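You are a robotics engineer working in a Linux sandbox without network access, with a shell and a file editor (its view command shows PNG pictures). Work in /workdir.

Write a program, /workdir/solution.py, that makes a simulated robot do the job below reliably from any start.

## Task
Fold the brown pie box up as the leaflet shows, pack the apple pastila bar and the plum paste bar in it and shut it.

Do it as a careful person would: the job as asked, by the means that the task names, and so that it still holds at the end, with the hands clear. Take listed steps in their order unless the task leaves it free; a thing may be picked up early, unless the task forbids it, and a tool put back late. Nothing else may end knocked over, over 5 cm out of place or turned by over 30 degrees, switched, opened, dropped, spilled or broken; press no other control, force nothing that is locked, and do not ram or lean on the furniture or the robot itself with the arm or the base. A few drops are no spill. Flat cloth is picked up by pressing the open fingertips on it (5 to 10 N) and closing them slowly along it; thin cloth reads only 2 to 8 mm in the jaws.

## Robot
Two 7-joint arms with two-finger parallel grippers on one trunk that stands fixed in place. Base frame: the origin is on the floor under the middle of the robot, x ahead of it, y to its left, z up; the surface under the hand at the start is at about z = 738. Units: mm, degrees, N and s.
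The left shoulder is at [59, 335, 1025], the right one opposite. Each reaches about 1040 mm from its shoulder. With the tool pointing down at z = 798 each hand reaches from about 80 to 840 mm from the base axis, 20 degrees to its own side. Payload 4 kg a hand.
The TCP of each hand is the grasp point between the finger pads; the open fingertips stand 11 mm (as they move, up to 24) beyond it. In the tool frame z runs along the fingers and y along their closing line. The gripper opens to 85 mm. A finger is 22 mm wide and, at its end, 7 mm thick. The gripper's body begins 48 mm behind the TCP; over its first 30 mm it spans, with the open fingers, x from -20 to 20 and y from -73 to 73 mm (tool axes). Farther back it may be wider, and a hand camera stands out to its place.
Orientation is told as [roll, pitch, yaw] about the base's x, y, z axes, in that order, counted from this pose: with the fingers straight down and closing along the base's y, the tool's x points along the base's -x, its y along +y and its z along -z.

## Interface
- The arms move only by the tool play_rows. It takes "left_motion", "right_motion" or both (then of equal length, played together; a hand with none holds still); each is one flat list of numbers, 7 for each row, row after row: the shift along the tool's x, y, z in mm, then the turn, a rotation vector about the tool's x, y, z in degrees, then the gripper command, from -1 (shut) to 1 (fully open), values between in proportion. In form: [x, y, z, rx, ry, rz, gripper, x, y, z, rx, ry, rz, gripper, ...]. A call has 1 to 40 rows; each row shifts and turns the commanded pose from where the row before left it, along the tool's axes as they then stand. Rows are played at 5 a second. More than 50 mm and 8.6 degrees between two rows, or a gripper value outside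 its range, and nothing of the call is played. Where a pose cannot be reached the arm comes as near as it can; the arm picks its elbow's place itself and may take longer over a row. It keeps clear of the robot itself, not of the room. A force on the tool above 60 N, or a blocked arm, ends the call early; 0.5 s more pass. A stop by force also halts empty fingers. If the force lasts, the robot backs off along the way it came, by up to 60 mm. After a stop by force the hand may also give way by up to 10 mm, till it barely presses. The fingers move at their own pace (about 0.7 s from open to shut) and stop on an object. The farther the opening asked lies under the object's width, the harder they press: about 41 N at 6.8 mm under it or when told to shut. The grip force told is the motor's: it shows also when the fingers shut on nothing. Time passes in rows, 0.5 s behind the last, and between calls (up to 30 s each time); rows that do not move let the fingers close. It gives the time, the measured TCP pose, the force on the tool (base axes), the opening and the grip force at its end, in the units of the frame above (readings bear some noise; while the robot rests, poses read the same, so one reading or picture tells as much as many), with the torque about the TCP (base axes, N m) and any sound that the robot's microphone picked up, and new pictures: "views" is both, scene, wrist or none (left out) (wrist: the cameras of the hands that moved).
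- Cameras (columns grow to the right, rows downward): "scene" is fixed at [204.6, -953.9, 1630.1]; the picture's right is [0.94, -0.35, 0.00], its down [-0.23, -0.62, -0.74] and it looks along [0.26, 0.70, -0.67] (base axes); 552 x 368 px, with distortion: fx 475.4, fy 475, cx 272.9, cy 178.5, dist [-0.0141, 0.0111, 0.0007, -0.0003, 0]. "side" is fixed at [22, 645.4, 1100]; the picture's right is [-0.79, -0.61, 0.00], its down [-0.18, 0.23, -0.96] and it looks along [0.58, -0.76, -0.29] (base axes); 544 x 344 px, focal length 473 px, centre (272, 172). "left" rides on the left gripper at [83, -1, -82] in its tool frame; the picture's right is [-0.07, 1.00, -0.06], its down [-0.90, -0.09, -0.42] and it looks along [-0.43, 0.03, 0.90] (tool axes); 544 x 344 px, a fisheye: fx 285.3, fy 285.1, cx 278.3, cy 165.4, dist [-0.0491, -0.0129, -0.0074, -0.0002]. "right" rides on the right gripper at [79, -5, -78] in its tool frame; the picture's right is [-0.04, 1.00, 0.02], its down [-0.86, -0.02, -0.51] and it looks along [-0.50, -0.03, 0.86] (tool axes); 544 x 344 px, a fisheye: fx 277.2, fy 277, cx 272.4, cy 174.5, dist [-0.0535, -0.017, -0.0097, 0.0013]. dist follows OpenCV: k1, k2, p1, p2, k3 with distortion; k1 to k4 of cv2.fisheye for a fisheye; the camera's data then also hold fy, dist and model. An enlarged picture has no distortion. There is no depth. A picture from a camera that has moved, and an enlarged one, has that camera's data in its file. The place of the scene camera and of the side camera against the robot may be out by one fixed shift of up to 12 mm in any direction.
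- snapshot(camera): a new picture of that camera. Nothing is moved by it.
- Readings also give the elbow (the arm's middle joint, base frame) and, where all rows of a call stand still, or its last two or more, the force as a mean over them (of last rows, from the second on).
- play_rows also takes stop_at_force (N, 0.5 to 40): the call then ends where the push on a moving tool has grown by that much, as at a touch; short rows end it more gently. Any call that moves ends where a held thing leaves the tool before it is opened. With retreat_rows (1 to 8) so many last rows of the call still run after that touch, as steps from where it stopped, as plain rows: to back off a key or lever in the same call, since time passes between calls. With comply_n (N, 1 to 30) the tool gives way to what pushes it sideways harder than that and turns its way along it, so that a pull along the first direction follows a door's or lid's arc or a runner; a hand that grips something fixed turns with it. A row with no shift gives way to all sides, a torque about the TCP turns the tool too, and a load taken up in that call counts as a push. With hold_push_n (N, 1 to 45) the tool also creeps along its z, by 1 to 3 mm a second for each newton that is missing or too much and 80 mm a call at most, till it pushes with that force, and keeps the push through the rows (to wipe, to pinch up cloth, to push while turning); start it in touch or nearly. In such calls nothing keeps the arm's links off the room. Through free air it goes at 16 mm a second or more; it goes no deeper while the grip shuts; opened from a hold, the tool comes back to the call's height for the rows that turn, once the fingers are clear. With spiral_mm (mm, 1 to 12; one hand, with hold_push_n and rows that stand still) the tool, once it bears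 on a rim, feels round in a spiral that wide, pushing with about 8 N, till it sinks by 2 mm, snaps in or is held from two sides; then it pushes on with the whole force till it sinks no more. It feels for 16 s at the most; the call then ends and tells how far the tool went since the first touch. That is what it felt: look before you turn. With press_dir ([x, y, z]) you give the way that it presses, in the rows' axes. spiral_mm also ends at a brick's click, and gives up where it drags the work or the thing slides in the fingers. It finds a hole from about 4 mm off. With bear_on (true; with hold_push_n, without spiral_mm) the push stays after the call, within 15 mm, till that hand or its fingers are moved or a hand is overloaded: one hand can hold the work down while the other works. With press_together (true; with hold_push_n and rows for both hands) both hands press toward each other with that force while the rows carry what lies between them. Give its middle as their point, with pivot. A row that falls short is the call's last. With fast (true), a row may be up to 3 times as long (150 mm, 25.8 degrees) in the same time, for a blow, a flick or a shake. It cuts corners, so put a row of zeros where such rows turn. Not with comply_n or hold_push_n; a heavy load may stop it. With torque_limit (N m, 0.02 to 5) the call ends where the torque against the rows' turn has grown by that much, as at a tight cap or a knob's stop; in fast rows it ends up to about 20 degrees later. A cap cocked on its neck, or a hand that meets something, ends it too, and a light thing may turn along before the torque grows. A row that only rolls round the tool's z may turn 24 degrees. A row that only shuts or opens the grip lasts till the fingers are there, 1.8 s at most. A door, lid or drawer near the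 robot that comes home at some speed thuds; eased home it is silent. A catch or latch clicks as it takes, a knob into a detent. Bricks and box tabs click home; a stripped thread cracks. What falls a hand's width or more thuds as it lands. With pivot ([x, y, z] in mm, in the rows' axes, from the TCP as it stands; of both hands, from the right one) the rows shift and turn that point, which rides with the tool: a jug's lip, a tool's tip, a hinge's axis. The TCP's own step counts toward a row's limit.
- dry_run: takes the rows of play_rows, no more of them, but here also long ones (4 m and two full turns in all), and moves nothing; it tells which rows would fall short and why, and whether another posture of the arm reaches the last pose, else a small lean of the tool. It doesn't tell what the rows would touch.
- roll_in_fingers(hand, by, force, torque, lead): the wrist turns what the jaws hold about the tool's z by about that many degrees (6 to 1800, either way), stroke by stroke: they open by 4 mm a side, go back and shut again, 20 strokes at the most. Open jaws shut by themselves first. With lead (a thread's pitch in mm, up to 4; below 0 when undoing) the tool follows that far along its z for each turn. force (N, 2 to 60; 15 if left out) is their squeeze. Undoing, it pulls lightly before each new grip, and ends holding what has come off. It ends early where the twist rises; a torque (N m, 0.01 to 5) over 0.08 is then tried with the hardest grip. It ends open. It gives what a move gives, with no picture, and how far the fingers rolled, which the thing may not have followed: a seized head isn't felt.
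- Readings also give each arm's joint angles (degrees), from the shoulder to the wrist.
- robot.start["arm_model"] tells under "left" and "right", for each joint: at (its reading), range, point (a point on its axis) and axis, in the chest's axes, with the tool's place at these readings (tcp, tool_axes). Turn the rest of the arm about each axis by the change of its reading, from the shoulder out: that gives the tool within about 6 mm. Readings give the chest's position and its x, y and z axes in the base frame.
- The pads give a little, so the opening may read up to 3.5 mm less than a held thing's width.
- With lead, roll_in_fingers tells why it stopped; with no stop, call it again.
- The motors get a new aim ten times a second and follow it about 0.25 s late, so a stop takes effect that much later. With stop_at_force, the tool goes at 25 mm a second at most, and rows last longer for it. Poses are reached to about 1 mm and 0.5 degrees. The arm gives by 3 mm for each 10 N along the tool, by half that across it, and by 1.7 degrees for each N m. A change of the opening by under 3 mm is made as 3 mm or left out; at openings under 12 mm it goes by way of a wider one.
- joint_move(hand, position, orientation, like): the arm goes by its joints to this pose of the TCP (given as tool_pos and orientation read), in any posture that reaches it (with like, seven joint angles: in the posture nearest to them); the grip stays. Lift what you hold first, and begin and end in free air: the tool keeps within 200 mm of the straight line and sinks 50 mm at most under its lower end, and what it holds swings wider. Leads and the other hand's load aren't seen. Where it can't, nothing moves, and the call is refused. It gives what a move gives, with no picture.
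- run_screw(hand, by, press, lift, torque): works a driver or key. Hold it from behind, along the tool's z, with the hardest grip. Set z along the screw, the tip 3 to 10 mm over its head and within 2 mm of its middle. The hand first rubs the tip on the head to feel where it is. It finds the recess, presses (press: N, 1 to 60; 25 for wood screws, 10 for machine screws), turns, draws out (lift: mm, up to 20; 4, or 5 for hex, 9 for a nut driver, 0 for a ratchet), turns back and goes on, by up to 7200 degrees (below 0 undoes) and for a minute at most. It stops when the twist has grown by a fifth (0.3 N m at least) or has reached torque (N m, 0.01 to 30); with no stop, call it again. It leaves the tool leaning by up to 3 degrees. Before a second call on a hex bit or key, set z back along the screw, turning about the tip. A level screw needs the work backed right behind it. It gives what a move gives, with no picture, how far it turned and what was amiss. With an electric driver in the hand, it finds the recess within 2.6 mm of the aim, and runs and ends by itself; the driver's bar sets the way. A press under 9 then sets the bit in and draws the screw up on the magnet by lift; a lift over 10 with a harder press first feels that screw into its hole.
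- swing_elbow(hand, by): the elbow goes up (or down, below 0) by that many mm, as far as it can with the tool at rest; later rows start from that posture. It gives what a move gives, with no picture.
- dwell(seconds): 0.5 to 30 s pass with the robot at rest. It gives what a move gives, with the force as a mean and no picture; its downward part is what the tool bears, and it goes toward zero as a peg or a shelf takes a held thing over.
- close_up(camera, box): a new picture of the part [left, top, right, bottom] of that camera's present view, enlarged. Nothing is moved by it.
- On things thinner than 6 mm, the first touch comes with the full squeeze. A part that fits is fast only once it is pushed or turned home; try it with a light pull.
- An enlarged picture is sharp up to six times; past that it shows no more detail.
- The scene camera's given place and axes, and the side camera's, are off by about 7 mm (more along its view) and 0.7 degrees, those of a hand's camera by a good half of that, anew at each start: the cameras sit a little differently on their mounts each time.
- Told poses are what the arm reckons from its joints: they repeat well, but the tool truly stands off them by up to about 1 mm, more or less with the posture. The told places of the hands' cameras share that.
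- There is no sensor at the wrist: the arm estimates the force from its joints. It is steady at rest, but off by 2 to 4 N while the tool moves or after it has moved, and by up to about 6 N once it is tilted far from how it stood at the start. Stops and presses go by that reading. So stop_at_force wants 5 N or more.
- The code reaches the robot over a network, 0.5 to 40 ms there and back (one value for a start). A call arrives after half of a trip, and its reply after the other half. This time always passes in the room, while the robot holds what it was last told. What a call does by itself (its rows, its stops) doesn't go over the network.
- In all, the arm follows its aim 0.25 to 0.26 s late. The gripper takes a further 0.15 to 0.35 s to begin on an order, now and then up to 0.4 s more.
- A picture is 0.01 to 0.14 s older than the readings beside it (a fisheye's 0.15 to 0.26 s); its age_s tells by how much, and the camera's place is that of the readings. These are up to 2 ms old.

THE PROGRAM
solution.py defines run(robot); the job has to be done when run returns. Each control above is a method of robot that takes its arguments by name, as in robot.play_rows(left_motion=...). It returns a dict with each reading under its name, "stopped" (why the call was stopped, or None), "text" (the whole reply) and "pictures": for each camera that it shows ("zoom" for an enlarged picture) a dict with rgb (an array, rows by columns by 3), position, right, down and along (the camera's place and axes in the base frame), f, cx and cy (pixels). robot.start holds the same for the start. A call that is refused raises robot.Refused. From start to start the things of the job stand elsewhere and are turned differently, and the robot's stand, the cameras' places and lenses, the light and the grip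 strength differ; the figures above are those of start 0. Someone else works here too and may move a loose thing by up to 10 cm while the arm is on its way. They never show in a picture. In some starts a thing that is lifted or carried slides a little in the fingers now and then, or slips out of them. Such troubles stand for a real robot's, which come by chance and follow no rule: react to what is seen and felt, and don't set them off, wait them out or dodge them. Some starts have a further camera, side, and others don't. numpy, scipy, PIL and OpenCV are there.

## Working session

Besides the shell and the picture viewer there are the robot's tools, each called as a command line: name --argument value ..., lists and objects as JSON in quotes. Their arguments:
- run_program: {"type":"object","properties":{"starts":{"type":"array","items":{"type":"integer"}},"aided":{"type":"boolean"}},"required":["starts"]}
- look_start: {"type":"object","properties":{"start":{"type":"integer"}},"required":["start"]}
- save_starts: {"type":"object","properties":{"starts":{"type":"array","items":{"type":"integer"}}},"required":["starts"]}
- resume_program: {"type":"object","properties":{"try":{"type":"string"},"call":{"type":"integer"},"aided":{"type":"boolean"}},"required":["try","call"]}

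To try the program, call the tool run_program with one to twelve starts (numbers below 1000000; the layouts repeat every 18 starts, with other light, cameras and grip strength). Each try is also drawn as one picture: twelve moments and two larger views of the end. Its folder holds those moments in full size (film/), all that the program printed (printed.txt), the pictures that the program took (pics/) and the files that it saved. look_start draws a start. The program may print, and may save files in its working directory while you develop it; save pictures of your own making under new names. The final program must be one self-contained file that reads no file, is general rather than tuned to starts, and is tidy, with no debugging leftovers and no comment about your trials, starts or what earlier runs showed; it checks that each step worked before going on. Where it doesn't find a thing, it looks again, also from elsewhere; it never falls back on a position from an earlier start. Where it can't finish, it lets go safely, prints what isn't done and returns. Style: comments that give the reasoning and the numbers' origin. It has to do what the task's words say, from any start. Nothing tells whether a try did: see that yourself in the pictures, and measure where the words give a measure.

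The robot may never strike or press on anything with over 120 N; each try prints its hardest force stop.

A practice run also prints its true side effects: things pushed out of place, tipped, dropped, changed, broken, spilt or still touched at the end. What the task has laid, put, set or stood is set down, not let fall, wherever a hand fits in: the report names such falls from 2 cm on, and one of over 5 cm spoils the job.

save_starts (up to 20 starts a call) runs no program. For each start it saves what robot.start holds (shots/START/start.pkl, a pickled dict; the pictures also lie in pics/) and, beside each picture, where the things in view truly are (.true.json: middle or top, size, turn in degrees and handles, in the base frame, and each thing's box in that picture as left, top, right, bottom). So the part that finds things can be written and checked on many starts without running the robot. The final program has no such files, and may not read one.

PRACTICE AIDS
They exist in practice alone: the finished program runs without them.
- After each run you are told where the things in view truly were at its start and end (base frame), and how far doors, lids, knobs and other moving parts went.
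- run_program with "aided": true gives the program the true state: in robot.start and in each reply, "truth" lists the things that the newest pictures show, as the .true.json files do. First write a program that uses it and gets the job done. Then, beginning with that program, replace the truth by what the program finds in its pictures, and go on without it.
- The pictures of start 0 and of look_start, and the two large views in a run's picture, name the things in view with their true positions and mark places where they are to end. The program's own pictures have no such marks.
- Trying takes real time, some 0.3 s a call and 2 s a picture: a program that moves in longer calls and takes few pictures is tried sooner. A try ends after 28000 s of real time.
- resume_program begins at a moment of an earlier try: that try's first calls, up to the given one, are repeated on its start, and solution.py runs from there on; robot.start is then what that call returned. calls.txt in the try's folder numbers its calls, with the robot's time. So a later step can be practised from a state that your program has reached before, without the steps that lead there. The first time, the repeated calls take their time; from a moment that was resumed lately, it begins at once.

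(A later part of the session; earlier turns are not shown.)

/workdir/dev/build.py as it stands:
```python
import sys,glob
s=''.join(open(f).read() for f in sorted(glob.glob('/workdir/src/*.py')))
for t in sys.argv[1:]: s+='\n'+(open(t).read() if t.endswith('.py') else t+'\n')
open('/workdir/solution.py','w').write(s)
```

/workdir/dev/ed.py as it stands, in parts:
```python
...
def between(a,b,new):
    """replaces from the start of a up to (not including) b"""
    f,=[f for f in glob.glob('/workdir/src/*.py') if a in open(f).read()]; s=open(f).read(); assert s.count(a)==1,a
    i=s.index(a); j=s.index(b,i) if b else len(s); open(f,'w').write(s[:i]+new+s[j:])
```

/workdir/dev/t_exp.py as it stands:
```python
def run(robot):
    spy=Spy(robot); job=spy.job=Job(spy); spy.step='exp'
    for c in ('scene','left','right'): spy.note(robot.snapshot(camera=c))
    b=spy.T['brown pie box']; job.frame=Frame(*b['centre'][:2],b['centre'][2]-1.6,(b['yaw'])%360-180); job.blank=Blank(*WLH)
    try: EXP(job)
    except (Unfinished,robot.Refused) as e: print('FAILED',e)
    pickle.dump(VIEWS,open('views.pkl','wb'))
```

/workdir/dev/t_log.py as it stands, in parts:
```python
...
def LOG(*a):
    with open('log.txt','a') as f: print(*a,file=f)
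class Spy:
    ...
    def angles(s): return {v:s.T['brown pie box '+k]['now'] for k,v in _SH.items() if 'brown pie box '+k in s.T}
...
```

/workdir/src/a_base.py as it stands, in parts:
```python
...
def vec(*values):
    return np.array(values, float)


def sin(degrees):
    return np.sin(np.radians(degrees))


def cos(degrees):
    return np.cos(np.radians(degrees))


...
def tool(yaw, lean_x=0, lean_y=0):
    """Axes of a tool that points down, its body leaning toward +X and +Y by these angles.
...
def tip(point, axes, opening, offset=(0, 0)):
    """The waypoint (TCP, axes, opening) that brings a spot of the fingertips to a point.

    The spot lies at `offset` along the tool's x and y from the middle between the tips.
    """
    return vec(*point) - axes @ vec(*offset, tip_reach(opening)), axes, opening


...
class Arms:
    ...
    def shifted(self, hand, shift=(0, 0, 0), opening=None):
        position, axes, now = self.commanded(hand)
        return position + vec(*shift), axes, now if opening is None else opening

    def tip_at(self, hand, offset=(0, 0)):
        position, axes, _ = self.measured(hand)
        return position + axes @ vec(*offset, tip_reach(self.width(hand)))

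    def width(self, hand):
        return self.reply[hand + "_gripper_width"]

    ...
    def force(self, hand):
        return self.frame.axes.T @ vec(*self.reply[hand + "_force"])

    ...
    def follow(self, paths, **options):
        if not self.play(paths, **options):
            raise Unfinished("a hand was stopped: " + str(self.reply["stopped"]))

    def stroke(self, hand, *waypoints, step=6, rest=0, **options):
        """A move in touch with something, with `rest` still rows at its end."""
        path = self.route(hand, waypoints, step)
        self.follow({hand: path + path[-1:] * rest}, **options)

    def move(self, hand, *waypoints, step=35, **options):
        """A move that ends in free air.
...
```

```bash
cd /workdir && cat $(ls -d runs/* | tail -1)/log.txt | cut -c1-200; for d in runs/068_* runs/071_*; do echo "$(basename $d) $(sed -n '/== lock_tabs/,/== place/p' $d/log.txt | sed -n '2p;6,7p' | sed -E 's/.*F\[([^]]*)\] (g[^ ]*) \|(.*)/\2\3;/' | tr '\n' ' ')"; done
```

```text
1 EXP+5 | l p[-36 67 28] e[-1 1 2] F[1 -1 1] g34.0/1 | ns=90 fs=90 nbe=88 fbe=87 fw=88 wt=87 iw=64
2 EXP+7 | l p[-36 68 22] e[-1 2 2] F[-0 -1 1] g34.0/1 | wt=90
3 EXP+7 | l p[-36 67 18] e[-0 2 2] F[-1 -1 0] g34.0/1 | iw=66
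4 EXP+7 | l p[-36 67 15] e[-1 2 2] F[0 -1 0] g34.4/1 | wt=92
5 EXP+7 | l p[-36 68 13] e[-1 2 2] F[-1 -1 1] g34.4/0 | wt=94
6 EXP+10 | l p[-36 65 14] e[-1 -1 2] F[-1 -4 -0] g22.9/6 | wt=87 iw=76
7 EXP+10 | l p[-37 69 15] e[-1 -2 -0] F[1 -6 -4] g15.2/6 | wt=72 iw=100
8 EXP+10 | l p[-37 72 16] e[-1 1 -0] F[-1 -4 -5] g9.6/5 | fw=90 iw=109
9 EXP+13 | l p[-36 72 16] e[-0 0 0] F[2 -4 -6] g9.6/5 |
10 EXP+13 | l p[-37 72 16] e[-0 -0 0] F[2 -4 -4] g9.6/24 | wt=70
11 press+3 | r p[-4 -25 8] e[-4 -2 1] F[0 1 -0] g0.0/15 | brown[-1 2 3 -1 1]
12 release+4 | r p[-2 -25 98] e[-2 -1 0] F[-3 0 -2] g0.0/20 |
13 EXP+16 | r p[56 76 69] e[0 0 0] F[-1 -1 -2] g0.0/20 |
14 press+3 | r p[56 77 61] e[-0 1 -7] F[-1 -1 18] g0.0/14 |
15 press+3 | r p[56 76 61] e[0 0 -8] F[-3 -2 33] g0.0/15 | wt=80 iw=101 heard: click, click
16 press+3 | r p[56 76 59] e[0 -0 -10] F[-3 -1 44] g0.0/15 | wt=90 iw=91
068_start36 g9.7/25; g9.7/13 wt=74 iw=106; g0.0/15 wt=86 iw=94 heard: click, click; 
068_start37 g9.6/3; g9.6/3; g0.0/16 wt=95 iw=86 heard: click, click; 
068_start38 g9.9/9 wt=57; g10.5/13 wt=54 iw=122; g0.0/35 fs=89 wt=90 iw=91 heard: click, click; 
068_start39 
068_start40 g9.5/31; g9.5/17; g0.0/21 wt=81 iw=99 heard: click, click; 
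068_start41 g10.4/11; g10.0/3; g0.0/33; 
068_start42 g9.2/23; g9.9/6 brown[-2 2 2 -0 0]; g0.0/17; 
068_start43 g9.6/5; g18.5/1 iw=101; g0.0/31 wt=95 iw=84 heard: click, click; 
068_start45 g9.6/38; g9.6/20 brown[1 -1 2 0 0]; g0.0/28 wt=82 iw=98 heard: click, click; 
071_start39 g9.2/32; g10.0/7; g0.0/32 ns=89 fs=89 wt=83 iw=98 heard: click, click; 
071_start42 g9.2/26; g9.7/15 wt=74 iw=107; g0.0/17 wt=92 iw=88 heard: click, click; 
071_start44 g10.4/8; g9.1/6; g0.0/24 wt=95 iw=86 heard: click, click; 
071_start46 g9.5/17; g9.2/11 iw=108; g0.0/12 wt=93 iw=88 heard: click, click; 
071_start47 g9.6/25; g9.3/16; g0.0/26 wt=82 iw=98 heard: click, click; 
071_start48 g9.2/36; g10.0/6; g0.0/31; 
071_start49 g9.2/27; g11.5/11 wt=51 iw=124; g0.0/17 wt=92 iw=88 heard: click, click; 
071_start50 g9.1/27; g9.9/4; g0.0/22; 
071_start51 g9.3/23 fs=88; g9.6/8; g0.0/33 wt=68 iw=111 stopped in row 8 (left hand): the held thing left the tool; the commanded pose is now the measured one; 
071_start53 g9.1/22; g9.1/10; g0.0/12 wt=95 iw=86 heard: click, click; 
```

```bash
cd /workdir
PYTHONPATH=dev python3 - <<'E'
from ed import *
between('''        # The tabs now scrape over the floor.''','''        if not 8 < self.width("left") < 11:''') if False else None
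E
cat dev/ed.py; for d in runs/068_* runs/071_* runs/073_*; do echo "$(basename $d) $(grep -E 'lift_edge\+(19|23|25)' $d/log.txt | sed -E 's/.*lift_edge\+19.*F\[([^]]*)\] g[0-9.]*\/([0-9]*).*/| F\1 g\2/; s/.*lift_edge\+23.*F\[([^]]*)\].*\|(.*)/-> \1\2/; s/.*lift_edge\+25.*\|(.*)/>\1/; s/brown\[[^]]*\]//' | tr '\n' ' ')"; done
```

```text
import glob
def rep(old,new):
    hits=[f for f in glob.glob('/workdir/src/*.py') if old in open(f).read()]
    assert len(hits)==1,(hits,old); s=open(hits[0]).read(); assert s.count(old)==1,(s.count(old),old)
    open(hits[0],'w').write(s.replace(old,new))
def between(a,b,new):
    """replaces from the start of a up to (not including) b"""
    f,=[f for f in glob.glob('/workdir/src/*.py') if a in open(f).read()]; s=open(f).read(); assert s.count(a)==1,a
    i=s.index(a); j=s.index(b,i) if b else len(s); open(f,'w').write(s[:i]+new+s[j:])
068_start36 | F-10 1 10 g20 -> -9 -1 0 ns=32  > ns=10 | F9 3 3 g18 -> 2 0 1 fs=5  > | F14 1 0 g19 -> 1 1 1 fs=9 > | F16 1 2 g19 -> 7 0 2 fs=48 > fs=19 | F-0 9 3 g20 -> -1 8 2 fw=2 wt=22 iw=16 > fw=-0 wt=6 iw=2 
068_start37 | F-14 1 11 g21 -> -0 0 -0 ns=2  > | F-13 0 8 g21 -> -9 2 -0 ns=32 > ns=10 | F4 1 2 g21 -> 8 -1 1 fs=37  > fs=13 | F-0 8 5 g20 -> -2 11 -1 fw=3 wt=18 iw=15 > fw=-0 wt=4 iw=0 
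068_start38 | F-11 0 7 g36 -> -10 -2 2 ns=35 > ns=11 | F10 -0 -0 g36 -> 8 -1 1 fs=37 > fs=13 | F-2 6 8 g36 -> -1 7 6 wt=18 iw=28 > wt=4 iw=9 
068_start39 | F-7 1 9 g33 -> -8 -1 2 ns=31  > ns=10 | F11 2 0 g31 -> 8 -1 2 fs=37 > fs=13 
068_start40 | F-10 -2 9 g24 -> -11 -1 1 ns=32 > ns=10 | F11 -1 1 g23 -> 9 -1 -0 fs=36  > fs=12 | F-2 8 6 g22 -> -4 9 2 fw=2 wt=23 iw=15 > fw=-0 wt=6 iw=1 
068_start41 | F-11 -2 9 g28 -> -11 -1 -0 ns=33 > ns=12 | F13 1 0 g35 -> 8 -1 -1 fs=34 > fs=11 | F-1 9 10 g34 -> 1 10 3 wt=21 iw=17 > wt=5 iw=2 
068_start42 | F-9 5 6 g22 -> -0 0 0 ns=2  > | F-8 3 6 g22 -> -9 0 1 ns=34  > ns=11 | F9 0 1 g20 -> 8 0 0 fs=36 > fs=12 | F-1 9 5 g19 -> -1 9 4 wt=27 iw=18 > wt=8 iw=4 
068_start43 | F-9 0 3 g21 -> -9 -1 -2 ns=35 > ns=12 | F10 -1 0 g32 -> 7 -2 -2 fs=35 > fs=12 | F-1 4 6 g32 -> -3 9 4 wt=18 iw=28 > wt=4 iw=9 
068_start45 | F-10 2 8 g30 -> -9 0 -2 ns=34 > ns=11 | F10 1 -2 g30 -> 9 1 -3 fs=34 > fs=12 | F-1 4 3 g31 -> -0 -0 -2 > | F-3 5 6 g27 -> -2 10 5 wt=29 iw=15 > wt=9 iw=0 
071_start39 | F-8 0 7 g34 -> -8 -1 2 ns=33 > ns=10 | F11 1 1 g34 -> 8 -0 1 fs=36 > fs=12 | F-0 5 6 g34 -> 0 8 6 wt=17 iw=31 > wt=3 iw=11 
071_start42 | F-8 1 8 g20 -> -9 1 1 ns=32  > ns=10 | F12 1 -1 g22 -> 1 0 -2 fs=4 > | F13 -1 1 g22 -> 1 0 -1 fs=7 > | F15 1 2 g22 -> 6 -0 -0 fs=48  > fs=19 | F-3 8 4 g20 -> -2 9 4 wt=29 iw=16 > wt=10 iw=2 
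071_start44 | F-9 -2 12 g27 -> -10 -1 4 ns=35 > ns=12 | F8 -1 1 g25 -> 9 -0 2 fs=36 > fs=12 | F-1 7 5 g25 -> -1 10 7 wt=20 iw=27 > wt=5 iw=8 
071_start46 | F-10 -1 8 g18 -> -9 -1 2 ns=35 > ns=11 | F11 -0 -0 g18 -> 8 -1 0 fs=35  > fs=12 | F-1 7 4 g17 -> -0 9 3 wt=28 iw=16 > wt=9 iw=1 
071_start47 | F-12 1 11 g29 -> -8 -0 2 ns=35 > ns=11 | F8 1 0 g28 -> 7 -0 2 fs=37 > fs=13 | F-2 6 5 g29 -> -1 8 4 wt=18 iw=28 > wt=4 iw=9 
071_start48 | F-11 -0 7 g33 -> -10 2 -0 ns=31 > ns=9 | F6 0 3 g33 -> 8 -2 2 fs=37  > fs=13 | F-1 8 5 g23 -> 2 8 2 wt=26 iw=18 > wt=8 iw=4 
071_start49 | F-13 1 9 g22 -> -2 0 0 ns=8 > | F8 2 2 g21 -> 9 1 1 fs=38  > fs=13 | F-1 8 6 g20 -> -0 11 2 fw=6 wt=15 iw=14 > fw=0 wt=0 iw=-0 
071_start50 | F-9 0 8 g24 -> -10 -1 -0 ns=33 > ns=10 | F10 -0 0 g24 -> 8 1 -2 fs=37 > fs=13 | F-1 8 5 g24 -> 1 8 1 wt=29 iw=16 > wt=10 iw=2 
071_start51 | F-10 1 7 g22 -> -9 -1 1 ns=33 > ns=11 | F8 1 -1 g23 -> 9 0 2 fs=37 > fs=13 | F-3 7 5 g29 -> -3 10 4 wt=17 iw=30 > wt=4 iw=10 
071_start53 | F-12 -2 7 g18 -> -9 2 0 ns=34 > ns=12 | F8 -1 -1 g17 -> 8 -2 -0 fs=36 > fs=12 | F-1 7 7 g18 -> 0 6 3 wt=20 iw=25 > wt=6 iw=8  
073_start109 | F-10 1 8 g17 -> -2 1 0 > | F-12 2 7 g18 -> -2 2 -0  > | F-12 1 9 g18 -> -2 1 -2 > 
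073_start111 | F-11 1 8 g18 -> -9 -0 0 ns=32 > ns=10 | F12 3 -1 g20 -> 5 0 1 fs=38 > fs=14 | F-0 10 5 g20 -> 1 7 2 fw=2 wt=23 iw=16 > fw=-0 wt=6 iw=1 
073_start117 | F-8 -1 8 g20 -> -10 -2 1 ns=33  > ns=10 | F11 1 2 g20 -> 1 0 2 fs=10 > | F-1 8 1 g17 -> -2 11 1 fw=5 wt=19 iw=15  > fw=-0 wt=4 iw=0 
```

```bash
cd /workdir && cat > tmp/e1.py <<'E'
WLH=142,165,50
def EXP(self):
    hand='right'; side=-1; length=self.blank.height; axes=tool(90)
    crease = vec(side * self.blank.side, self.blank.front - 105, 0); outward=vec(side,0,0)
    back = (0, -7 * np.sign(outward @ axes[:, 1]))
    def at(out, z): return tip(crease + outward * out + (0, 0, z), axes, 0, back)
    def reached():
        point = self.tip_at(hand, back) - crease
        LOG('     ',round(point @ outward,2), round(point[2],2),self.force(hand).round(1),self.robot.angles()['ns'],self.reply['right_orientation']); return point @ outward, point[2]
    ims=[]
    def pic(): ims.append(self.robot.close_up(camera='right',box=[232,200,322,290])['pictures']['zoom']['rgb'])
    self.move(hand, at(length + 9, 100), at(length + 9, 9))
    self.stroke(hand, at(length + 9, -2), step=3, rest=1)
    table = reached()[1]; pic()
    self.stroke(hand, at(length - 8, table - 2), step=3, rest=1)
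    radius = reached()[0]; pic()
    for a in (0,1.5,3,6,9,12):
        self.stroke(hand,at(length - 8 + radius * (cos(a) - 1), table + radius * sin(a))); reached()
        if a in(3,9): pic()
    cv2.imwrite('z.png',np.hstack([cv2.resize(i,(400,400)) for i in ims])[...,::-1])
E
python3 dev/build.py dev/t_log.py dev/t_exp.py tmp/e1.py
```

```text
(no output)
```

resume_program --try "073_start109" --call 33 --aided true

```text
start 109: the program ran to its end; ended at 131 s after 16 calls; force stops 0; side effects: pie box is still touched; pie box right side is still touched; picture: runs/080_start109/film.png
truly, at the start (base frame, mm): brown pie box middle [605.0, -243.0, 743.0], turned 147.0 degrees; apple pastila bar middle [727.0, 136.0, 762.0], turned -122.0 degrees; brown pie box inside top [604.0, -245.0, 744.0], turned 147.0 degrees; plum paste bar middle [769.0, 92.0, 762.0], turned -124.0 degrees; brown pie box right back ear middle [467.0, -280.0, 743.0], turned to 0.0 degrees (shut 90.0, open 0.0); brown pie box right side middle [526.0, -191.0, 743.0], turned to -0.0 degrees (shut 90.0, open 0.0); brown pie box back wall middle [547.0, -333.0, 743.0], turned to -0.0 degrees (shut 90.0, open 0.0); brown pie box right lid wing middle [418.0, -374.0, 743.0], turned to 0.0 degrees (shut 90.0, open 0.0); brown pie box lid middle [491.0, -418.0, 743.0], turned to 0.0 degrees (shut 90.0, open 0.0); brown pie box right front ear middle [584.0, -103.0, 743.0], turned to -0.0 degrees (shut 90.0, open 0.0); brown pie box left back ear middle [627.0, -385.0, 743.0], turned to 0.0 degrees (shut 90.0, open 0.0); brown pie box left side middle [685.0, -296.0, 743.0], turned to -0.0 degrees (shut 90.0, open 0.0); brown pie box front wall middle [664.0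, -154.0, 743.0], turned to -0.0 degrees (shut 90.0, open 0.0); brown pie box left lid wing middle [560.0, -467.0, 743.0], turned to 0.0 degrees (shut 90.0, open 0.0); brown pie box wall top middle [680.0, -131.0, 743.0], turned to -0.0 degrees (shut 90.0, open 0.0); brown pie box lid flap middle [437.0, -499.0, 743.0], turned to 0.0 degrees (shut 90.0, open 0.0)
truly, at the end (base frame, mm): brown pie box middle [578.0, -238.0, 743.0], turned 167.0 degrees; apple pastila bar middle [727.0, 136.0, 762.0], turned -122.0 degrees; brown pie box inside top [578.0, -240.0, 744.0], turned 167.0 degrees; plum paste bar middle [769.0, 92.0, 762.0], turned -124.0 degrees; brown pie box right side middle [485.0, -217.0, 747.0], turned to 8.5 degrees (shut 90.0, open 0.0); brown pie box front wall middle [602.0, -133.0, 743.0], turned to 0.0 degrees (shut 90.0, open 0.0); brown pie box wall top middle [608.0, -106.0, 743.0], turned to 0.1 degrees (shut 90.0, open 0.0); brown pie box right back ear middle [462.0, -321.0, 747.0], turned to 0.0 degrees (shut 90.0, open 0.0); brown pie box inner wall middle [614.0, -79.0, 743.0], turned to -0.0 degrees (shut 90.0, open 0.0); brown pie box right front ear middle [509.0, -114.0, 747.0], turned to 0.0 degrees (shut 90.0, open 0.0); brown pie box left front ear middle [695.0, -155.0, 743.0], turned to 0.0 degrees (shut 90.0, open 0.0); brown pie box left side middle [672.0, -259.0, 743.0], turned to 0.0 degrees (shut 90.0, open 0.0); brown pie box back wall middle [555.0, -342.0, 743.0], turned to 0.0 degrees (shut 90.0, open 0.0); brown pie box left back ear middle [648.0, -362.0, 743.0], turned to 0.0 degrees (shut 90.0, open 0.0); brown pie box right lid wing middle [449.0, -426.0, 743.0], turned to 0.0 degrees (shut 90.0, open 0.0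); brown pie box lid middle [533.0, -441.0, 743.0], turned to -0.0 degrees (shut 90.0, open 0.0)
truly, parts that move: brown pie box right back ear turns from 90 (shut) to 0 (open) degrees: 0 at the start, 0 to 0 on the way, 0 at the end; brown pie box right side turns from 90 (shut) to 0 (open) degrees: -0 at the start, -0 to 8.5 on the way, 8.5 at the end; brown pie box back wall turns from 90 (shut) to 0 (open) degrees: -0 at the start, -0 to -0 on the way, 0 at the end; brown pie box right lid wing turns from 90 (shut) to 0 (open) degrees: 0 at the start, 0 to 0 on the way, 0 at the end; brown pie box lid turns from 90 (shut) to 0 (open) degrees: 0 at the start, 0 to 0 on the way, -0 at the end; brown pie box right front ear turns from 90 (shut) to 0 (open) degrees: -0 at the start, -0 to -0 on the way, 0 at the end; brown pie box left back ear turns from 90 (shut) to 0 (open) degrees: 0 at the start, 0 to 0 on the way, 0 at the end; brown pie box left side turns from 90 (shut) to 0 (open) degrees: -0 at the start, -0 to -0 on the way, 0 at the end
```

```bash
cd /workdir && d=$(ls -d runs/* | tail -1); cat $d/log.txt | cut -c1-200; cp $d/z.png tmp/z.png
```

```text
1 EXP+10 | r p[-137 -21 10] e[0 1 1] F[-1 1 -1] g0.0/18 |
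2 EXP+11 | r p[-137 -23 -0] e[-0 -0 2] F[-3 -1 5] g0.0/18 |
      59.17 -0.41 [-3.2 -0.9  5.3] 0.0 [-0.2, 0.1, 77.1]
3 pic+0 | 5.55 times; it has an f, cx and cy of its own
4 EXP+13 | r p[-126 -22 -1] e[-5 1 2] F[-11 1 6] g0.0/18 |
      47.52 -0.57 [-10.9   0.6   6.1] -0.0 [0.3, 0.1, 77.2]
5 pic+0 | 5.55 times; it has an f, cx and cy of its own
6 EXP+16 | r p[-126 -22 -1] e[-5 1 -0] F[-11 2 3] g0.0/18 |
      47.54 -0.58 [-10.8   2.1   3.4] -0.0 [0.4, 0.0, 77.3]
7 EXP+16 | r p[-126 -22 -0] e[-5 1 -1] F[-9 1 -1] g0.0/18 |
      47.54 -0.48 [-9.3  0.6 -0.6] 0.1 [0.4, 0.1, 77.2]
8 EXP+16 | r p[-125 -22 0] e[-5 1 -2] F[-8 1 -1] g0.0/18 |
      47.27 0.32 [-8.5  0.8 -0.6] 1.0 [0.4, 0.1, 77.2]
9 pic+0 | 5.55 times; it has an f, cx and cy of its own
10 EXP+16 | r p[-125 -22 2] e[-5 0 -2] F[-10 2 -2] g0.0/18 | ns=4
      46.93 2.4 [-10.1   1.7  -2. ] 3.5 [0.5, 0.1, 77.2]
11 EXP+16 | r p[-125 -22 5] e[-5 0 -2] F[-8 1 -2] g0.0/17 | ns=6
      46.75 4.82 [-8.   1.4 -2.1] 6.3 [0.4, 0.1, 77.2]
12 pic+0 | 5.55 times; it has an f, cx and cy of its own
13 EXP+16 | r p[-124 -22 7] e[-5 0 -3] F[-9 2 -1] g0.0/18 | ns=8
      46.23 6.7 [-8.5  1.8 -1.4] 8.5 [0.5, 0.1, 77.3]
```

View /workdir/tmp/z.png

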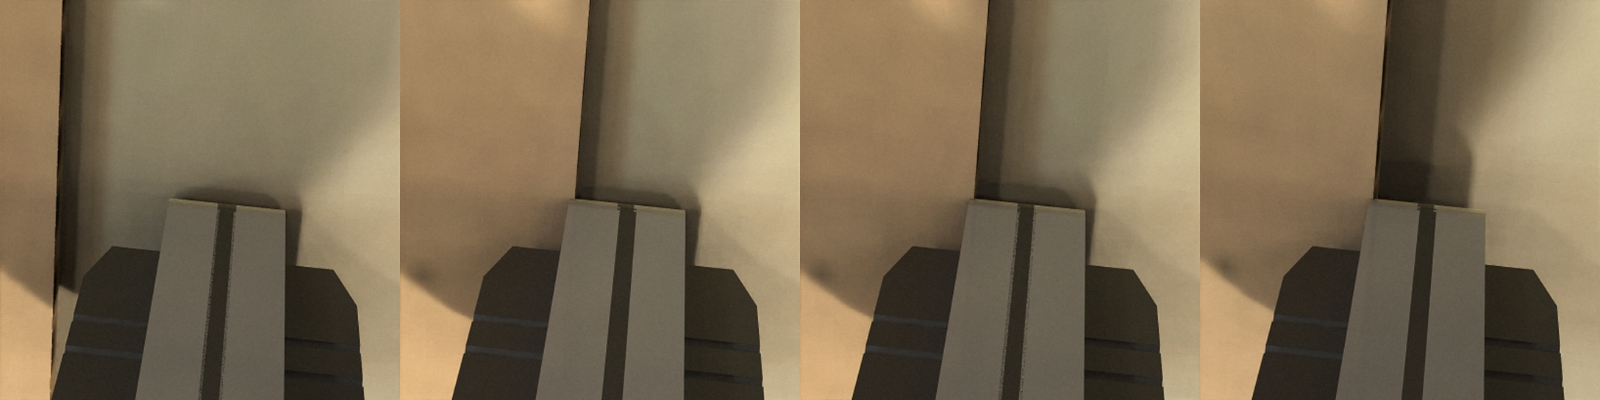

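```bash
cd /workdir && cat > tmp/e1.py <<'E'
WLH=142,165,50
def EXP(self):
  for side in -1,1:
    hand='right'; length=self.blank.height; axes=tool(90)
    crease = vec(side * self.blank.side, self.blank.front - 105, 0); outward=vec(side,0,0)
    back = (0, -7 * np.sign(outward @ axes[:, 1]))
    def at(out, z): return tip(crease + outward * out + (0, 0, z), axes, 0, back)
    def reached():
        point = self.tip_at(hand, back) - crease
        LOG('     ',round(point @ outward,2), round(point[2],2),self.force(hand).round(1),self.robot.angles()['ns' if side<0 else 'fs']); return point @ outward, point[2]
    self.move(hand, self.shifted(hand,(0,0,100)) if side>0 else at(length + 9, 100),at(length + 9, 100), at(length + 9, 9))
    self.stroke(hand, at(length + 9, -2), step=3, rest=1)
    table = reached()[1]
    self.stroke(hand, at(length - 8, table - 2), step=3, rest=1)
    radius = reached()[0]
    sw=lambda *A:[at(length - 8 + radius * (cos(a) - 1), table + radius * sin(a)) for a in A]
    for A in (0,0,0),(3,6),(9,12),(15,18),(21,24),(27,30,33,36):
        self.follow({hand:sw(*A)},**(dict(hold_push_n=11, press_dir=(-outward @ axes).tolist()) if side<0 else {})); reached()
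    self.move(hand, at(length + 14, table + 22), step=6)
E
python3 dev/build.py dev/t_log.py dev/t_exp.py tmp/e1.py
```

```text
(no output)
```

resume_program --try "073_start109" --call 33 --aided true

```text
start 109: the program ran to its end; ended at 151 s after 23 calls; force stops 0; side effects: pie box is still touched; picture: runs/081_start109/film.png
truly, at the start (base frame, mm): brown pie box middle [605.0, -243.0, 743.0], turned 147.0 degrees; apple pastila bar middle [727.0, 136.0, 762.0], turned -122.0 degrees; brown pie box inside top [604.0, -245.0, 744.0], turned 147.0 degrees; plum paste bar middle [769.0, 92.0, 762.0], turned -124.0 degrees; brown pie box right back ear middle [467.0, -280.0, 743.0], turned to 0.0 degrees (shut 90.0, open 0.0); brown pie box right side middle [526.0, -191.0, 743.0], turned to -0.0 degrees (shut 90.0, open 0.0); brown pie box back wall middle [547.0, -333.0, 743.0], turned to -0.0 degrees (shut 90.0, open 0.0); brown pie box right lid wing middle [418.0, -374.0, 743.0], turned to 0.0 degrees (shut 90.0, open 0.0); brown pie box lid middle [491.0, -418.0, 743.0], turned to 0.0 degrees (shut 90.0, open 0.0); brown pie box right front ear middle [584.0, -103.0, 743.0], turned to -0.0 degrees (shut 90.0, open 0.0); brown pie box left back ear middle [627.0, -385.0, 743.0], turned to 0.0 degrees (shut 90.0, open 0.0); brown pie box left side middle [685.0, -296.0, 743.0], turned to -0.0 degrees (shut 90.0, open 0.0); brown pie box front wall middle [664.0, -154.0, 743.0], turned to -0.0 degrees (shut 90.0, open 0.0); brown pie box left lid wing middle [560.0, -467.0, 743.0], turned to 0.0 degrees (shut 90.0, open 0.0); brown pie box wall top middle [680.0, -131.0, 743.0], turned to -0.0 degrees (shut 90.0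, open 0.0); brown pie box lid flap middle [437.0, -499.0, 743.0], turned to 0.0 degrees (shut 90.0, open 0.0)
truly, at the end (base frame, mm): brown pie box middle [578.0, -238.0, 743.0], turned 167.0 degrees; apple pastila bar middle [727.0, 136.0, 762.0], turned -122.0 degrees; brown pie box inside top [577.0, -240.0, 744.0], turned 167.0 degrees; plum paste bar middle [769.0, 92.0, 762.0], turned -124.0 degrees; brown pie box front wall middle [602.0, -134.0, 743.0], turned to 0.0 degrees (shut 90.0, open 0.0); brown pie box left side middle [671.0, -259.0, 746.0], turned to 7.6 degrees (shut 90.0, open 0.0); brown pie box wall top middle [608.0, -106.0, 743.0], turned to 0.1 degrees (shut 90.0, open 0.0); brown pie box inner wall middle [614.0, -79.0, 743.0], turned to -0.0 degrees (shut 90.0, open 0.0); brown pie box left back ear middle [647.0, -363.0, 746.0], turned to 0.0 degrees (shut 90.0, open 0.0); brown pie box left front ear middle [694.0, -156.0, 746.0], turned to 0.0 degrees (shut 90.0, open 0.0); brown pie box right front ear middle [509.0, -114.0, 743.0], turned to 0.0 degrees (shut 90.0, open 0.0); brown pie box right side middle [485.0, -217.0, 743.0], turned to 0.1 degrees (shut 90.0, open 0.0); brown pie box back wall middle [554.0, -342.0, 743.0], turned to 0.0 degrees (shut 90.0, open 0.0); brown pie box right back ear middle [461.0, -320.0, 743.0], turned to 0.0 degrees (shut 90.0, open 0.0); brown pie box left lid wing middle [613.0, -463.0, 743.0], turned to 0.0 degrees (shut 90.0, open 0.0); pie box leaflet middle [945.0, -250.0, 874.0], turned -99.0 degrees
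truly, parts that move: brown pie box right back ear turns from 90 (shut) to 0 (open) degrees: 0 at the start, 0 to 0 on the way, 0 at the end; brown pie box right side turns from 90 (shut) to 0 (open) degrees: -0 at the start, -0 to 13.8 on the way, 0.1 at the end; brown pie box back wall turns from 90 (shut) to 0 (open) degrees: -0 at the start, -0 to -0 on the way, 0 at the end; brown pie box right lid wing turns from 90 (shut) to 0 (open) degrees: 0 at the start, 0 to 0 on the way, 0 at the end; brown pie box lid turns from 90 (shut) to 0 (open) degrees: 0 at the start, 0 to 0 on the way, -0 at the end; brown pie box right front ear turns from 90 (shut) to 0 (open) degrees: -0 at the start, -0 to -0 on the way, 0 at the end; brown pie box left back ear turns from 90 (shut) to 0 (open) degrees: 0 at the start, 0 to 0 on the way, 0 at the end; brown pie box left side turns from 90 (shut) to 0 (open) degrees: -0 at the start, -0 to 23.5 on the way, 7.6 at the end
```

```bash
cd /workdir && d=$(ls -d runs/* | tail -1); cat $d/log.txt | cut -c1-200
```

```text
1 EXP+9 | r p[-136 -22 10] e[1 1 1] F[-2 1 0] g0.0/18 |
2 EXP+10 | r p[-137 -23 -1] e[-0 -0 1] F[-1 1 5] g0.0/18 |
      59.47 -0.64 [-1.4  0.8  4.6] 0.0
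3 EXP+12 | r p[-125 -22 -1] e[-5 0 2] F[-12 1 7] g0.0/17 |
      47.34 -0.6 [-11.8   1.2   7. ] -0.0
4 EXP+16 | r p[-125 -22 -1] e[-5 0 0] F[-10 1 2] g0.0/17 |
      47.22 -0.6 [-10.1   1.    2.3] 0.0
5 EXP+16 | r p[-125 -22 2] e[-5 0 -2] F[-9 3 -0] g0.0/18 | ns=3
      46.83 2.09 [-8.9  3.2 -0.2] 3.2
6 EXP+16 | r p[-124 -23 7] e[-5 -0 -2] F[-10 0 -2] g0.0/18 | ns=8
      46.0 6.67 [-10.4   0.5  -1.8] 8.5
7 EXP+16 | r p[-123 -23 11] e[-5 -0 -3] F[-10 3 -3] g0.0/17 | ns=14
      44.67 11.16 [-10.1   2.9  -3.4] 13.8
8 EXP+16 | r p[-114 -23 18] e[2 0 -0] F[-1 0 -0] g0.0/18 | ns=0
      36.39 18.16 [-0.9  0.3 -0.2] 0.1
9 EXP+16 | r p[-99 -22 27] e[12 0 0] F[-1 1 0] g0.0/18 |
      20.56 27.48 [-0.9  0.6  0.1] 0.1
10 EXP+17 | r p[-130 -23 22] e[12 0 0] F[-2 1 -0] g0.0/18 |
11 EXP+9 | r p[137 -22 9] e[0 0 -0] F[-2 1 -0] g0.0/17 |
12 EXP+10 | r p[137 -22 -1] e[-0 0 1] F[-2 1 2] g0.0/18 |
      58.83 -0.86 [-2.   0.9  1.9] 0.0
13 EXP+12 | r p[126 -22 -1] e[5 0 2] F[8 2 0] g0.0/18 |
      47.79 -0.65 [7.5 1.6 0.1] 0.0
14 EXP+16 | r p[125 -23 0] e[5 -0 1] F[8 1 -2] g0.0/18 |
      47.4 0.35 [ 8.2  1.4 -1.5] 1.5
15 EXP+16 | r p[125 -23 4] e[5 -1 0] F[8 2 -2] g0.0/18 | fs=6
      46.81 4.35 [ 8.4  1.7 -2. ] 6.2
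16 EXP+16 | r p[124 -23 10] e[4 -1 1] F[8 1 -3] g0.0/18 | fs=12
      45.76 9.75 [ 8.2  1.1 -3. ] 12.4
17 EXP+16 | r p[122 -24 14] e[4 -1 0] F[8 2 -2] g0.0/18 | fs=18
      44.41 14.06 [ 7.9  1.9 -2.3] 17.8
18 EXP+16 | r p[121 -24 19] e[4 -1 0] F[7 1 -2] g0.0/18 | fs=24
      42.51 18.86 [ 7.1  1.1 -1.9] 23.5
19 EXP+16 | r p[112 -22 27] e[1 0 0] F[-2 1 0] g0.0/18 | fs=8
      33.8 27.34 [-1.7  0.7  0. ] 7.6
20 EXP+17 | r p[142 -22 21] e[0 0 0] F[-2 1 -0] g0.0/18 |
```

```bash
cd /workdir && python3 - <<'E'
s=open('tmp/e1.py').read()
s=s.replace("    radius = reached()[0]\n","    reached()\n    for d in 6,10: self.stroke(hand, at(length - 8, table - d), step=3, rest=1); radius = reached()[0]\n")
open('tmp/e1.py','w').write(s)
E
python3 dev/build.py dev/t_log.py dev/t_exp.py tmp/e1.py
```

```text
(no output)
```

resume_program --try "073_start109" --call 33 --aided true

```text
start 109: the program ran to its end; ended at 156 s after 27 calls; force stops 0; side effects: pie box is still touched; picture: runs/082_start109/film.png
truly, at the start (base frame, mm): brown pie box middle [605.0, -243.0, 743.0], turned 147.0 degrees; apple pastila bar middle [727.0, 136.0, 762.0], turned -122.0 degrees; brown pie box inside top [604.0, -245.0, 744.0], turned 147.0 degrees; plum paste bar middle [769.0, 92.0, 762.0], turned -124.0 degrees; brown pie box right back ear middle [467.0, -280.0, 743.0], turned to 0.0 degrees (shut 90.0, open 0.0); brown pie box right side middle [526.0, -191.0, 743.0], turned to -0.0 degrees (shut 90.0, open 0.0); brown pie box back wall middle [547.0, -333.0, 743.0], turned to -0.0 degrees (shut 90.0, open 0.0); brown pie box right lid wing middle [418.0, -374.0, 743.0], turned to 0.0 degrees (shut 90.0, open 0.0); brown pie box lid middle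 [491.0, -418.0, 743.0], turned to 0.0 degrees (shut 90.0, open 0.0); brown pie box right front ear middle [584.0, -103.0, 743.0], turned to -0.0 degrees (shut 90.0, open 0.0); brown pie box left back ear middle [627.0, -385.0, 743.0], turned to 0.0 degrees (shut 90.0, open 0.0); brown pie box left side middle [685.0, -296.0, 743.0], turned to -0.0 degrees (shut 90.0, open 0.0); brown pie box front wall middle [664.0, -154.0, 743.0], turned to -0.0 degrees (shut 90.0, open 0.0); brown pie box left lid wing middle [560.0, -467.0, 743.0], turned to 0.0 degrees (shut 90.0, open 0.0); brown pie box wall top middle [680.0, -131.0, 743.0], turned to -0.0 degrees (shut 90.0, open 0.0); brown pie box lid flap middle [437.0, -499.0, 743.0], turned to 0.0 degrees (shut 90.0, open 0.0)
truly, at the end (base frame, mm): brown pie box middle [578.0, -238.0, 743.0], turned 167.0 degrees; apple pastila bar middle [727.0, 136.0, 762.0], turned -122.0 degrees; brown pie box inside top [578.0, -240.0, 744.0], turned 167.0 degrees; plum paste bar middle [769.0, 92.0, 762.0], turned -124.0 degrees; brown pie box front wall middle [602.0, -134.0, 743.0], turned to 0.0 degrees (shut 90.0, open 0.0); brown pie box left side middle [671.0, -259.0, 747.0], turned to 9.5 degrees (shut 90.0, open 0.0); brown pie box wall top middle [608.0, -106.0, 743.0], turned to 0.1 degrees (shut 90.0, open 0.0); brown pie box inner wall middle [614.0, -79.0, 743.0], turned to -0.0 degrees (shut 90.0, open 0.0); brown pie box left back ear middle [647.0, -363.0, 747.0], turned to 0.0 degrees (shut 90.0, open 0.0); brown pie box right front ear middle [509.0, -114.0, 746.0], turned to 0.0 degrees (shut 90.0, open 0.0); brown pie box left front ear middle [694.0, -156.0, 747.0], turned to 0.0 degrees (shut 90.0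, open 0.0); brown pie box right side middle [485.0, -217.0, 746.0], turned to 7.2 degrees (shut 90.0, open 0.0); brown pie box back wall middle [554.0, -342.0, 743.0], turned to 0.0 degrees (shut 90.0, open 0.0); brown pie box right back ear middle [462.0, -321.0, 746.0], turned to 0.0 degrees (shut 90.0, open 0.0); brown pie box left lid wing middle [614.0, -463.0, 743.0], turned to 0.0 degrees (shut 90.0, open 0.0); pie box leaflet middle [945.0, -250.0, 874.0], turned -99.0 degrees
truly, parts that move: brown pie box right back ear turns from 90 (shut) to 0 (open) degrees: 0 at the start, 0 to 0 on the way, 0 at the end; brown pie box right side turns from 90 (shut) to 0 (open) degrees: -0 at the start, -0 to 18.5 on the way, 7.2 at the end; brown pie box back wall turns from 90 (shut) to 0 (open) degrees: -0 at the start, -0 to -0 on the way, 0 at the end; brown pie box right lid wing turns from 90 (shut) to 0 (open) degrees: 0 at the start, 0 to 0 on the way, 0 at the end; brown pie box lid turns from 90 (shut) to 0 (open) degrees: 0 at the start, 0 to 0 on the way, -0 at the end; brown pie box right front ear turns from 90 (shut) to 0 (open) degrees: -0 at the start, -0 to -0 on the way, 0 at the end; brown pie box left back ear turns from 90 (shut) to 0 (open) degrees: 0 at the start, 0 to 0 on the way, 0 at the end; brown pie box left side turns from 90 (shut) to 0 (open) degrees: -0 at the start, -0 to 23.2 on the way, 9.5 at the end
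```

```bash
cd /workdir && d=$(ls -d runs/* | tail -1); grep -v EXP $d/log.txt | cut -c1-200; grep -o 'brown.*' $d/log.txt
```

```text
      58.85 -0.64 [-0.7  2.4  2.2] 0.0
      47.36 -0.57 [-9.8  1.   7. ] -0.0
      47.31 -0.66 [-11.2  -0.9  15.9] -0.0
      47.31 -0.66 [-13.   -2.1  24.5] -0.0
      47.33 -0.57 [-8.3  1.   2.4] 0.0
      46.45 2.09 [-9.7  1.6 -0.3] 3.1
      45.61 6.39 [-9.7  1.5 -2.2] 8.4
      44.29 10.87 [-11.    2.2  -1.4] 13.4
      42.73 15.38 [-9.3  0.6 -3.4] 18.5
      32.16 26.99 [-2.7  1.8 -1.8] 7.2
      58.8 -0.66 [-2.7  0.4  1.2] 0.0
      47.93 -0.64 [ 8.2  1.4 -0.3] 0.1
      48.09 -0.75 [6.  0.8 5.3] -0.0
      48.19 -0.85 [ 3.3 -0.1 11.1] -0.0
      47.66 0.46 [ 8.1  0.8 -2.1] 1.5
      47.05 4.56 [ 8.   0.2 -1.8] 6.4
      45.95 9.46 [ 8.1  1.2 -2.7] 12.1
      44.69 14.37 [ 8.4  1.  -2.1] 17.9
      42.91 18.26 [ 8.5  0.4 -0.9] 23.2
      33.54 27.35 [-2.2  0.9 -0.8] 9.5
brown[2 0 2 1 0]
brown[0 0 2 0 0]
```

```bash
cd /workdir && cat > tmp/e1.py <<'E'
WLH=142,165,50
def EXP(self):
  for side in -1,1:
    hand='right'; length=self.blank.height; axes=tool(90)
    crease = vec(side * self.blank.side, self.blank.front - 105, 0); outward=vec(side,0,0)
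    back = (0, -7 * np.sign(outward @ axes[:, 1]))
    def at(out, z): return tip(crease + outward * out + (0, 0, z), axes, 0, back)
    def reached():
        point = self.tip_at(hand, back) - crease
        LOG('     ',round(point @ outward,2), round(point[2],2),self.force(hand).round(1),self.robot.angles()['ns' if side<0 else 'fs']); return point @ outward, point[2]
    self.move(hand, self.shifted(hand,(0,0,100)) if side>0 else at(length + 9, 100),at(length + 9, 100), at(length + 9, 9))
    for AA in [((0,0,0,3,6,9,9),(6,3,3)),((0,0,0,3,6,9,12,*[15]*8),(12,9,6,3,3)),((0,0,0,*range(3,19,3)),range(21,37,3),range(39,61,3))]:
        self.stroke(hand, at(length + 9, -2), step=3, rest=1)
        table = reached()[1]
        self.stroke(hand, at(length - 8, table - 2), step=3, rest=1)
        radius = reached()[0]
        sw=lambda *A:[at(length - 8 + radius * (cos(a) - 1), table + radius * sin(a)) for a in A]
        for A in AA:
            self.follow({hand:sw(*A)},hold_push_n=11, press_dir=(-outward @ axes).tolist()); o,z=reached()
        self.move(hand, at(length + 12, min(z,25)), step=4); reached(); LOG('')
E
python3 dev/build.py dev/t_log.py dev/t_exp.py tmp/e1.py
```

```text
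(no output)
```

resume_program --try "073_start109" --call 33 --aided true

```text
start 109: the program ran to its end; ended at 190 s after 37 calls; force stops 0; side effects: pie box is still touched; picture: runs/083_start109/film.png
truly, at the start (base frame, mm): brown pie box middle [605.0, -243.0, 743.0], turned 147.0 degrees; apple pastila bar middle [727.0, 136.0, 762.0], turned -122.0 degrees; brown pie box inside top [604.0, -245.0, 744.0], turned 147.0 degrees; plum paste bar middle [769.0, 92.0, 762.0], turned -124.0 degrees; brown pie box right back ear middle [467.0, -280.0, 743.0], turned to 0.0 degrees (shut 90.0, open 0.0); brown pie box right side middle [526.0, -191.0, 743.0], turned to -0.0 degrees (shut 90.0, open 0.0); brown pie box back wall middle [547.0, -333.0, 743.0], turned to -0.0 degrees (shut 90.0, open 0.0); brown pie box right lid wing middle [418.0, -374.0, 743.0], turned to 0.0 degrees (shut 90.0, open 0.0); brown pie box lid middle [491.0, -418.0, 743.0], turned to 0.0 degrees (shut 90.0, open 0.0); brown pie box right front ear middle [584.0, -103.0, 743.0], turned to -0.0 degrees (shut 90.0, open 0.0); brown pie box left back ear middle [627.0, -385.0, 743.0], turned to 0.0 degrees (shut 90.0, open 0.0); brown pie box left side middle [685.0, -296.0, 743.0], turned to -0.0 degrees (shut 90.0, open 0.0); brown pie box front wall middle [664.0, -154.0, 743.0], turned to -0.0 degrees (shut 90.0, open 0.0); brown pie box left lid wing middle [560.0, -467.0, 743.0], turned to 0.0 degrees (shut 90.0, open 0.0); brown pie box wall top middle [680.0, -131.0, 743.0], turned to -0.0 degrees (shut 90.0, open 0.0); brown pie box lid flap middle [437.0, -499.0, 743.0], turned to 0.0 degrees (shut 90.0, open 0.0)
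truly, at the end (base frame, mm): brown pie box middle [575.0, -238.0, 743.0], turned 166.0 degrees; apple pastila bar middle [727.0, 136.0, 762.0], turned -122.0 degrees; brown pie box inside top [574.0, -240.0, 744.0], turned 166.0 degrees; plum paste bar middle [769.0, 92.0, 762.0], turned -124.0 degrees; brown pie box left side middle [667.0, -261.0, 748.0], turned to 12.2 degrees (shut 90.0, open 0.0); brown pie box front wall middle [601.0, -134.0, 743.0], turned to 0.0 degrees (shut 90.0, open 0.0); brown pie box wall top middle [608.0, -107.0, 743.0], turned to 0.1 degrees (shut 90.0, open 0.0); brown pie box left back ear middle [640.0, -364.0, 748.0], turned to 0.0 degrees (shut 90.0, open 0.0); brown pie box inner wall middle [615.0, -80.0, 743.0], turned to -0.0 degrees (shut 90.0, open 0.0); brown pie box left front ear middle [693.0, -159.0, 748.0], turned to 0.0 degrees (shut 90.0, open 0.0); brown pie box right front ear middle [508.0, -112.0, 744.0], turned to 0.0 degrees (shut 90.0, open 0.0); brown pie box right side middle [482.0, -214.0, 744.0], turned to 3.3 degrees (shut 90.0, open 0.0); brown pie box back wall middle [548.0, -341.0, 743.0], turned to 0.0 degrees (shut 90.0, open 0.0); brown pie box right back ear middle [456.0, -317.0, 744.0], turned to 0.0 degrees (shut 90.0, open 0.0); brown pie box left lid wing middle [604.0, -464.0, 743.0], turned to 0.0 degrees (shut 90.0, open 0.0); brown pie box lid middle [523.0, -440.0, 743.0], turned to -0.0 degrees (shut 90.0, open 0.0)
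truly, parts that move: brown pie box right back ear turns from 90 (shut) to 0 (open) degrees: 0 at the start, 0 to 0 on the way, 0 at the end; brown pie box right side turns from 90 (shut) to 0 (open) degrees: -0 at the start, -0 to 13.9 on the way, 3.3 at the end; brown pie box back wall turns from 90 (shut) to 0 (open) degrees: -0 at the start, -0 to -0 on the way, 0 at the end; brown pie box right lid wing turns from 90 (shut) to 0 (open) degrees: 0 at the start, 0 to 0 on the way, 0 at the end; brown pie box lid turns from 90 (shut) to 0 (open) degrees: 0 at the start, 0 to 0 on the way, -0 at the end; brown pie box right front ear turns from 90 (shut) to 0 (open) degrees: -0 at the start, -0 to -0 on the way, 0 at the end; brown pie box left back ear turns from 90 (shut) to 0 (open) degrees: 0 at the start, 0 to 0 on the way, 0 at the end; brown pie box left side turns from 90 (shut) to 0 (open) degrees: -0 at the start, -0 to 24.3 on the way, 12.2 at the end
```

```bash
cd /workdir && d=$(ls -d runs/* | tail -1); grep -v EXP $d/log.txt | cut -c1-200; grep -o 'brown.*' $d/log.txt
```

```text
      58.85 -0.64 [-0.7  2.4  2.2] 0.0
      47.36 -0.67 [-9.9  1.4  7.6] -0.0
      45.79 4.38 [-10.5   1.5  -2.4] 6.0
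      45.92 -0.12 [-11.5   1.4   0.9] 0.7
      58.56 -0.1 [-1.3  0.7 -0.7] 1.1

      59.26 -0.65 [-0.8  0.8  1.8] 1.1
      46.46 -0.51 [-10.    2.3   6.4] 1.0
      44.29 8.33 [-10.9   1.3  -2.5] 11.8
      44.95 0.23 [-11.    2.1   0.6] 1.8
      57.85 -0.06 [-1.2  0.9  0.4] 1.4

      58.02 -0.55 [-1.9  1.9  3. ] 1.4
      45.78 -0.51 [-8.1  2.6  5.7] 1.3
      42.52 10.58 [-11.5   2.9  -2.1] 13.9
      27.88 26.3 [-1.4  0.4 -0.4] 3.3
      -0.93 39.5 [-2.1  1.2 -1.4] 3.3
      42.67 25.4 [-1.5  0.6  0.3] 3.3

      59.29 -0.72 [-3.5  0.5  3.4] 0.0
      49.02 -0.84 [ 9.2  2.  -0.6] -0.0
      46.11 8.16 [10.3 -1.4 -2.7] 10.5
      46.22 3.85 [10.9 -0.1  0.4] 5.2
      58.4 3.3 [-2.9  1.6 -0.2] 1.0

      58.96 -0.64 [-1.8 -0.5  1.3] 1.0
      46.87 -0.74 [ 7.4  1.8 -0.7] 1.0
      41.99 12.72 [10.5  0.1 -1.2] 17.1
      43.35 4.8 [11.4 -0.6  0.5] 7.5
      55.07 4.95 [-2.4  1.3 -0.9] 4.7

      58.92 -0.95 [-2.8  1.   2.6] 4.7
      49.03 0.13 [9.8 1.4 0.6] 5.3
      44.02 15.86 [ 9.1  0.1 -2.1] 24.3
      27.7 27.66 [-1.8  2.3 -1. ] 12.2
      -29.21 41.95 [-0.6  0.3 -1. ] 12.2
      15.13 25.16 [-1.4  1.3  0.2] 12.2

brown[2 0 2 1 0]
brown[0 0 2 0 0]
brown[-2 -0 2 -1 0]
brown[-4 -1 2 -1 0]
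```

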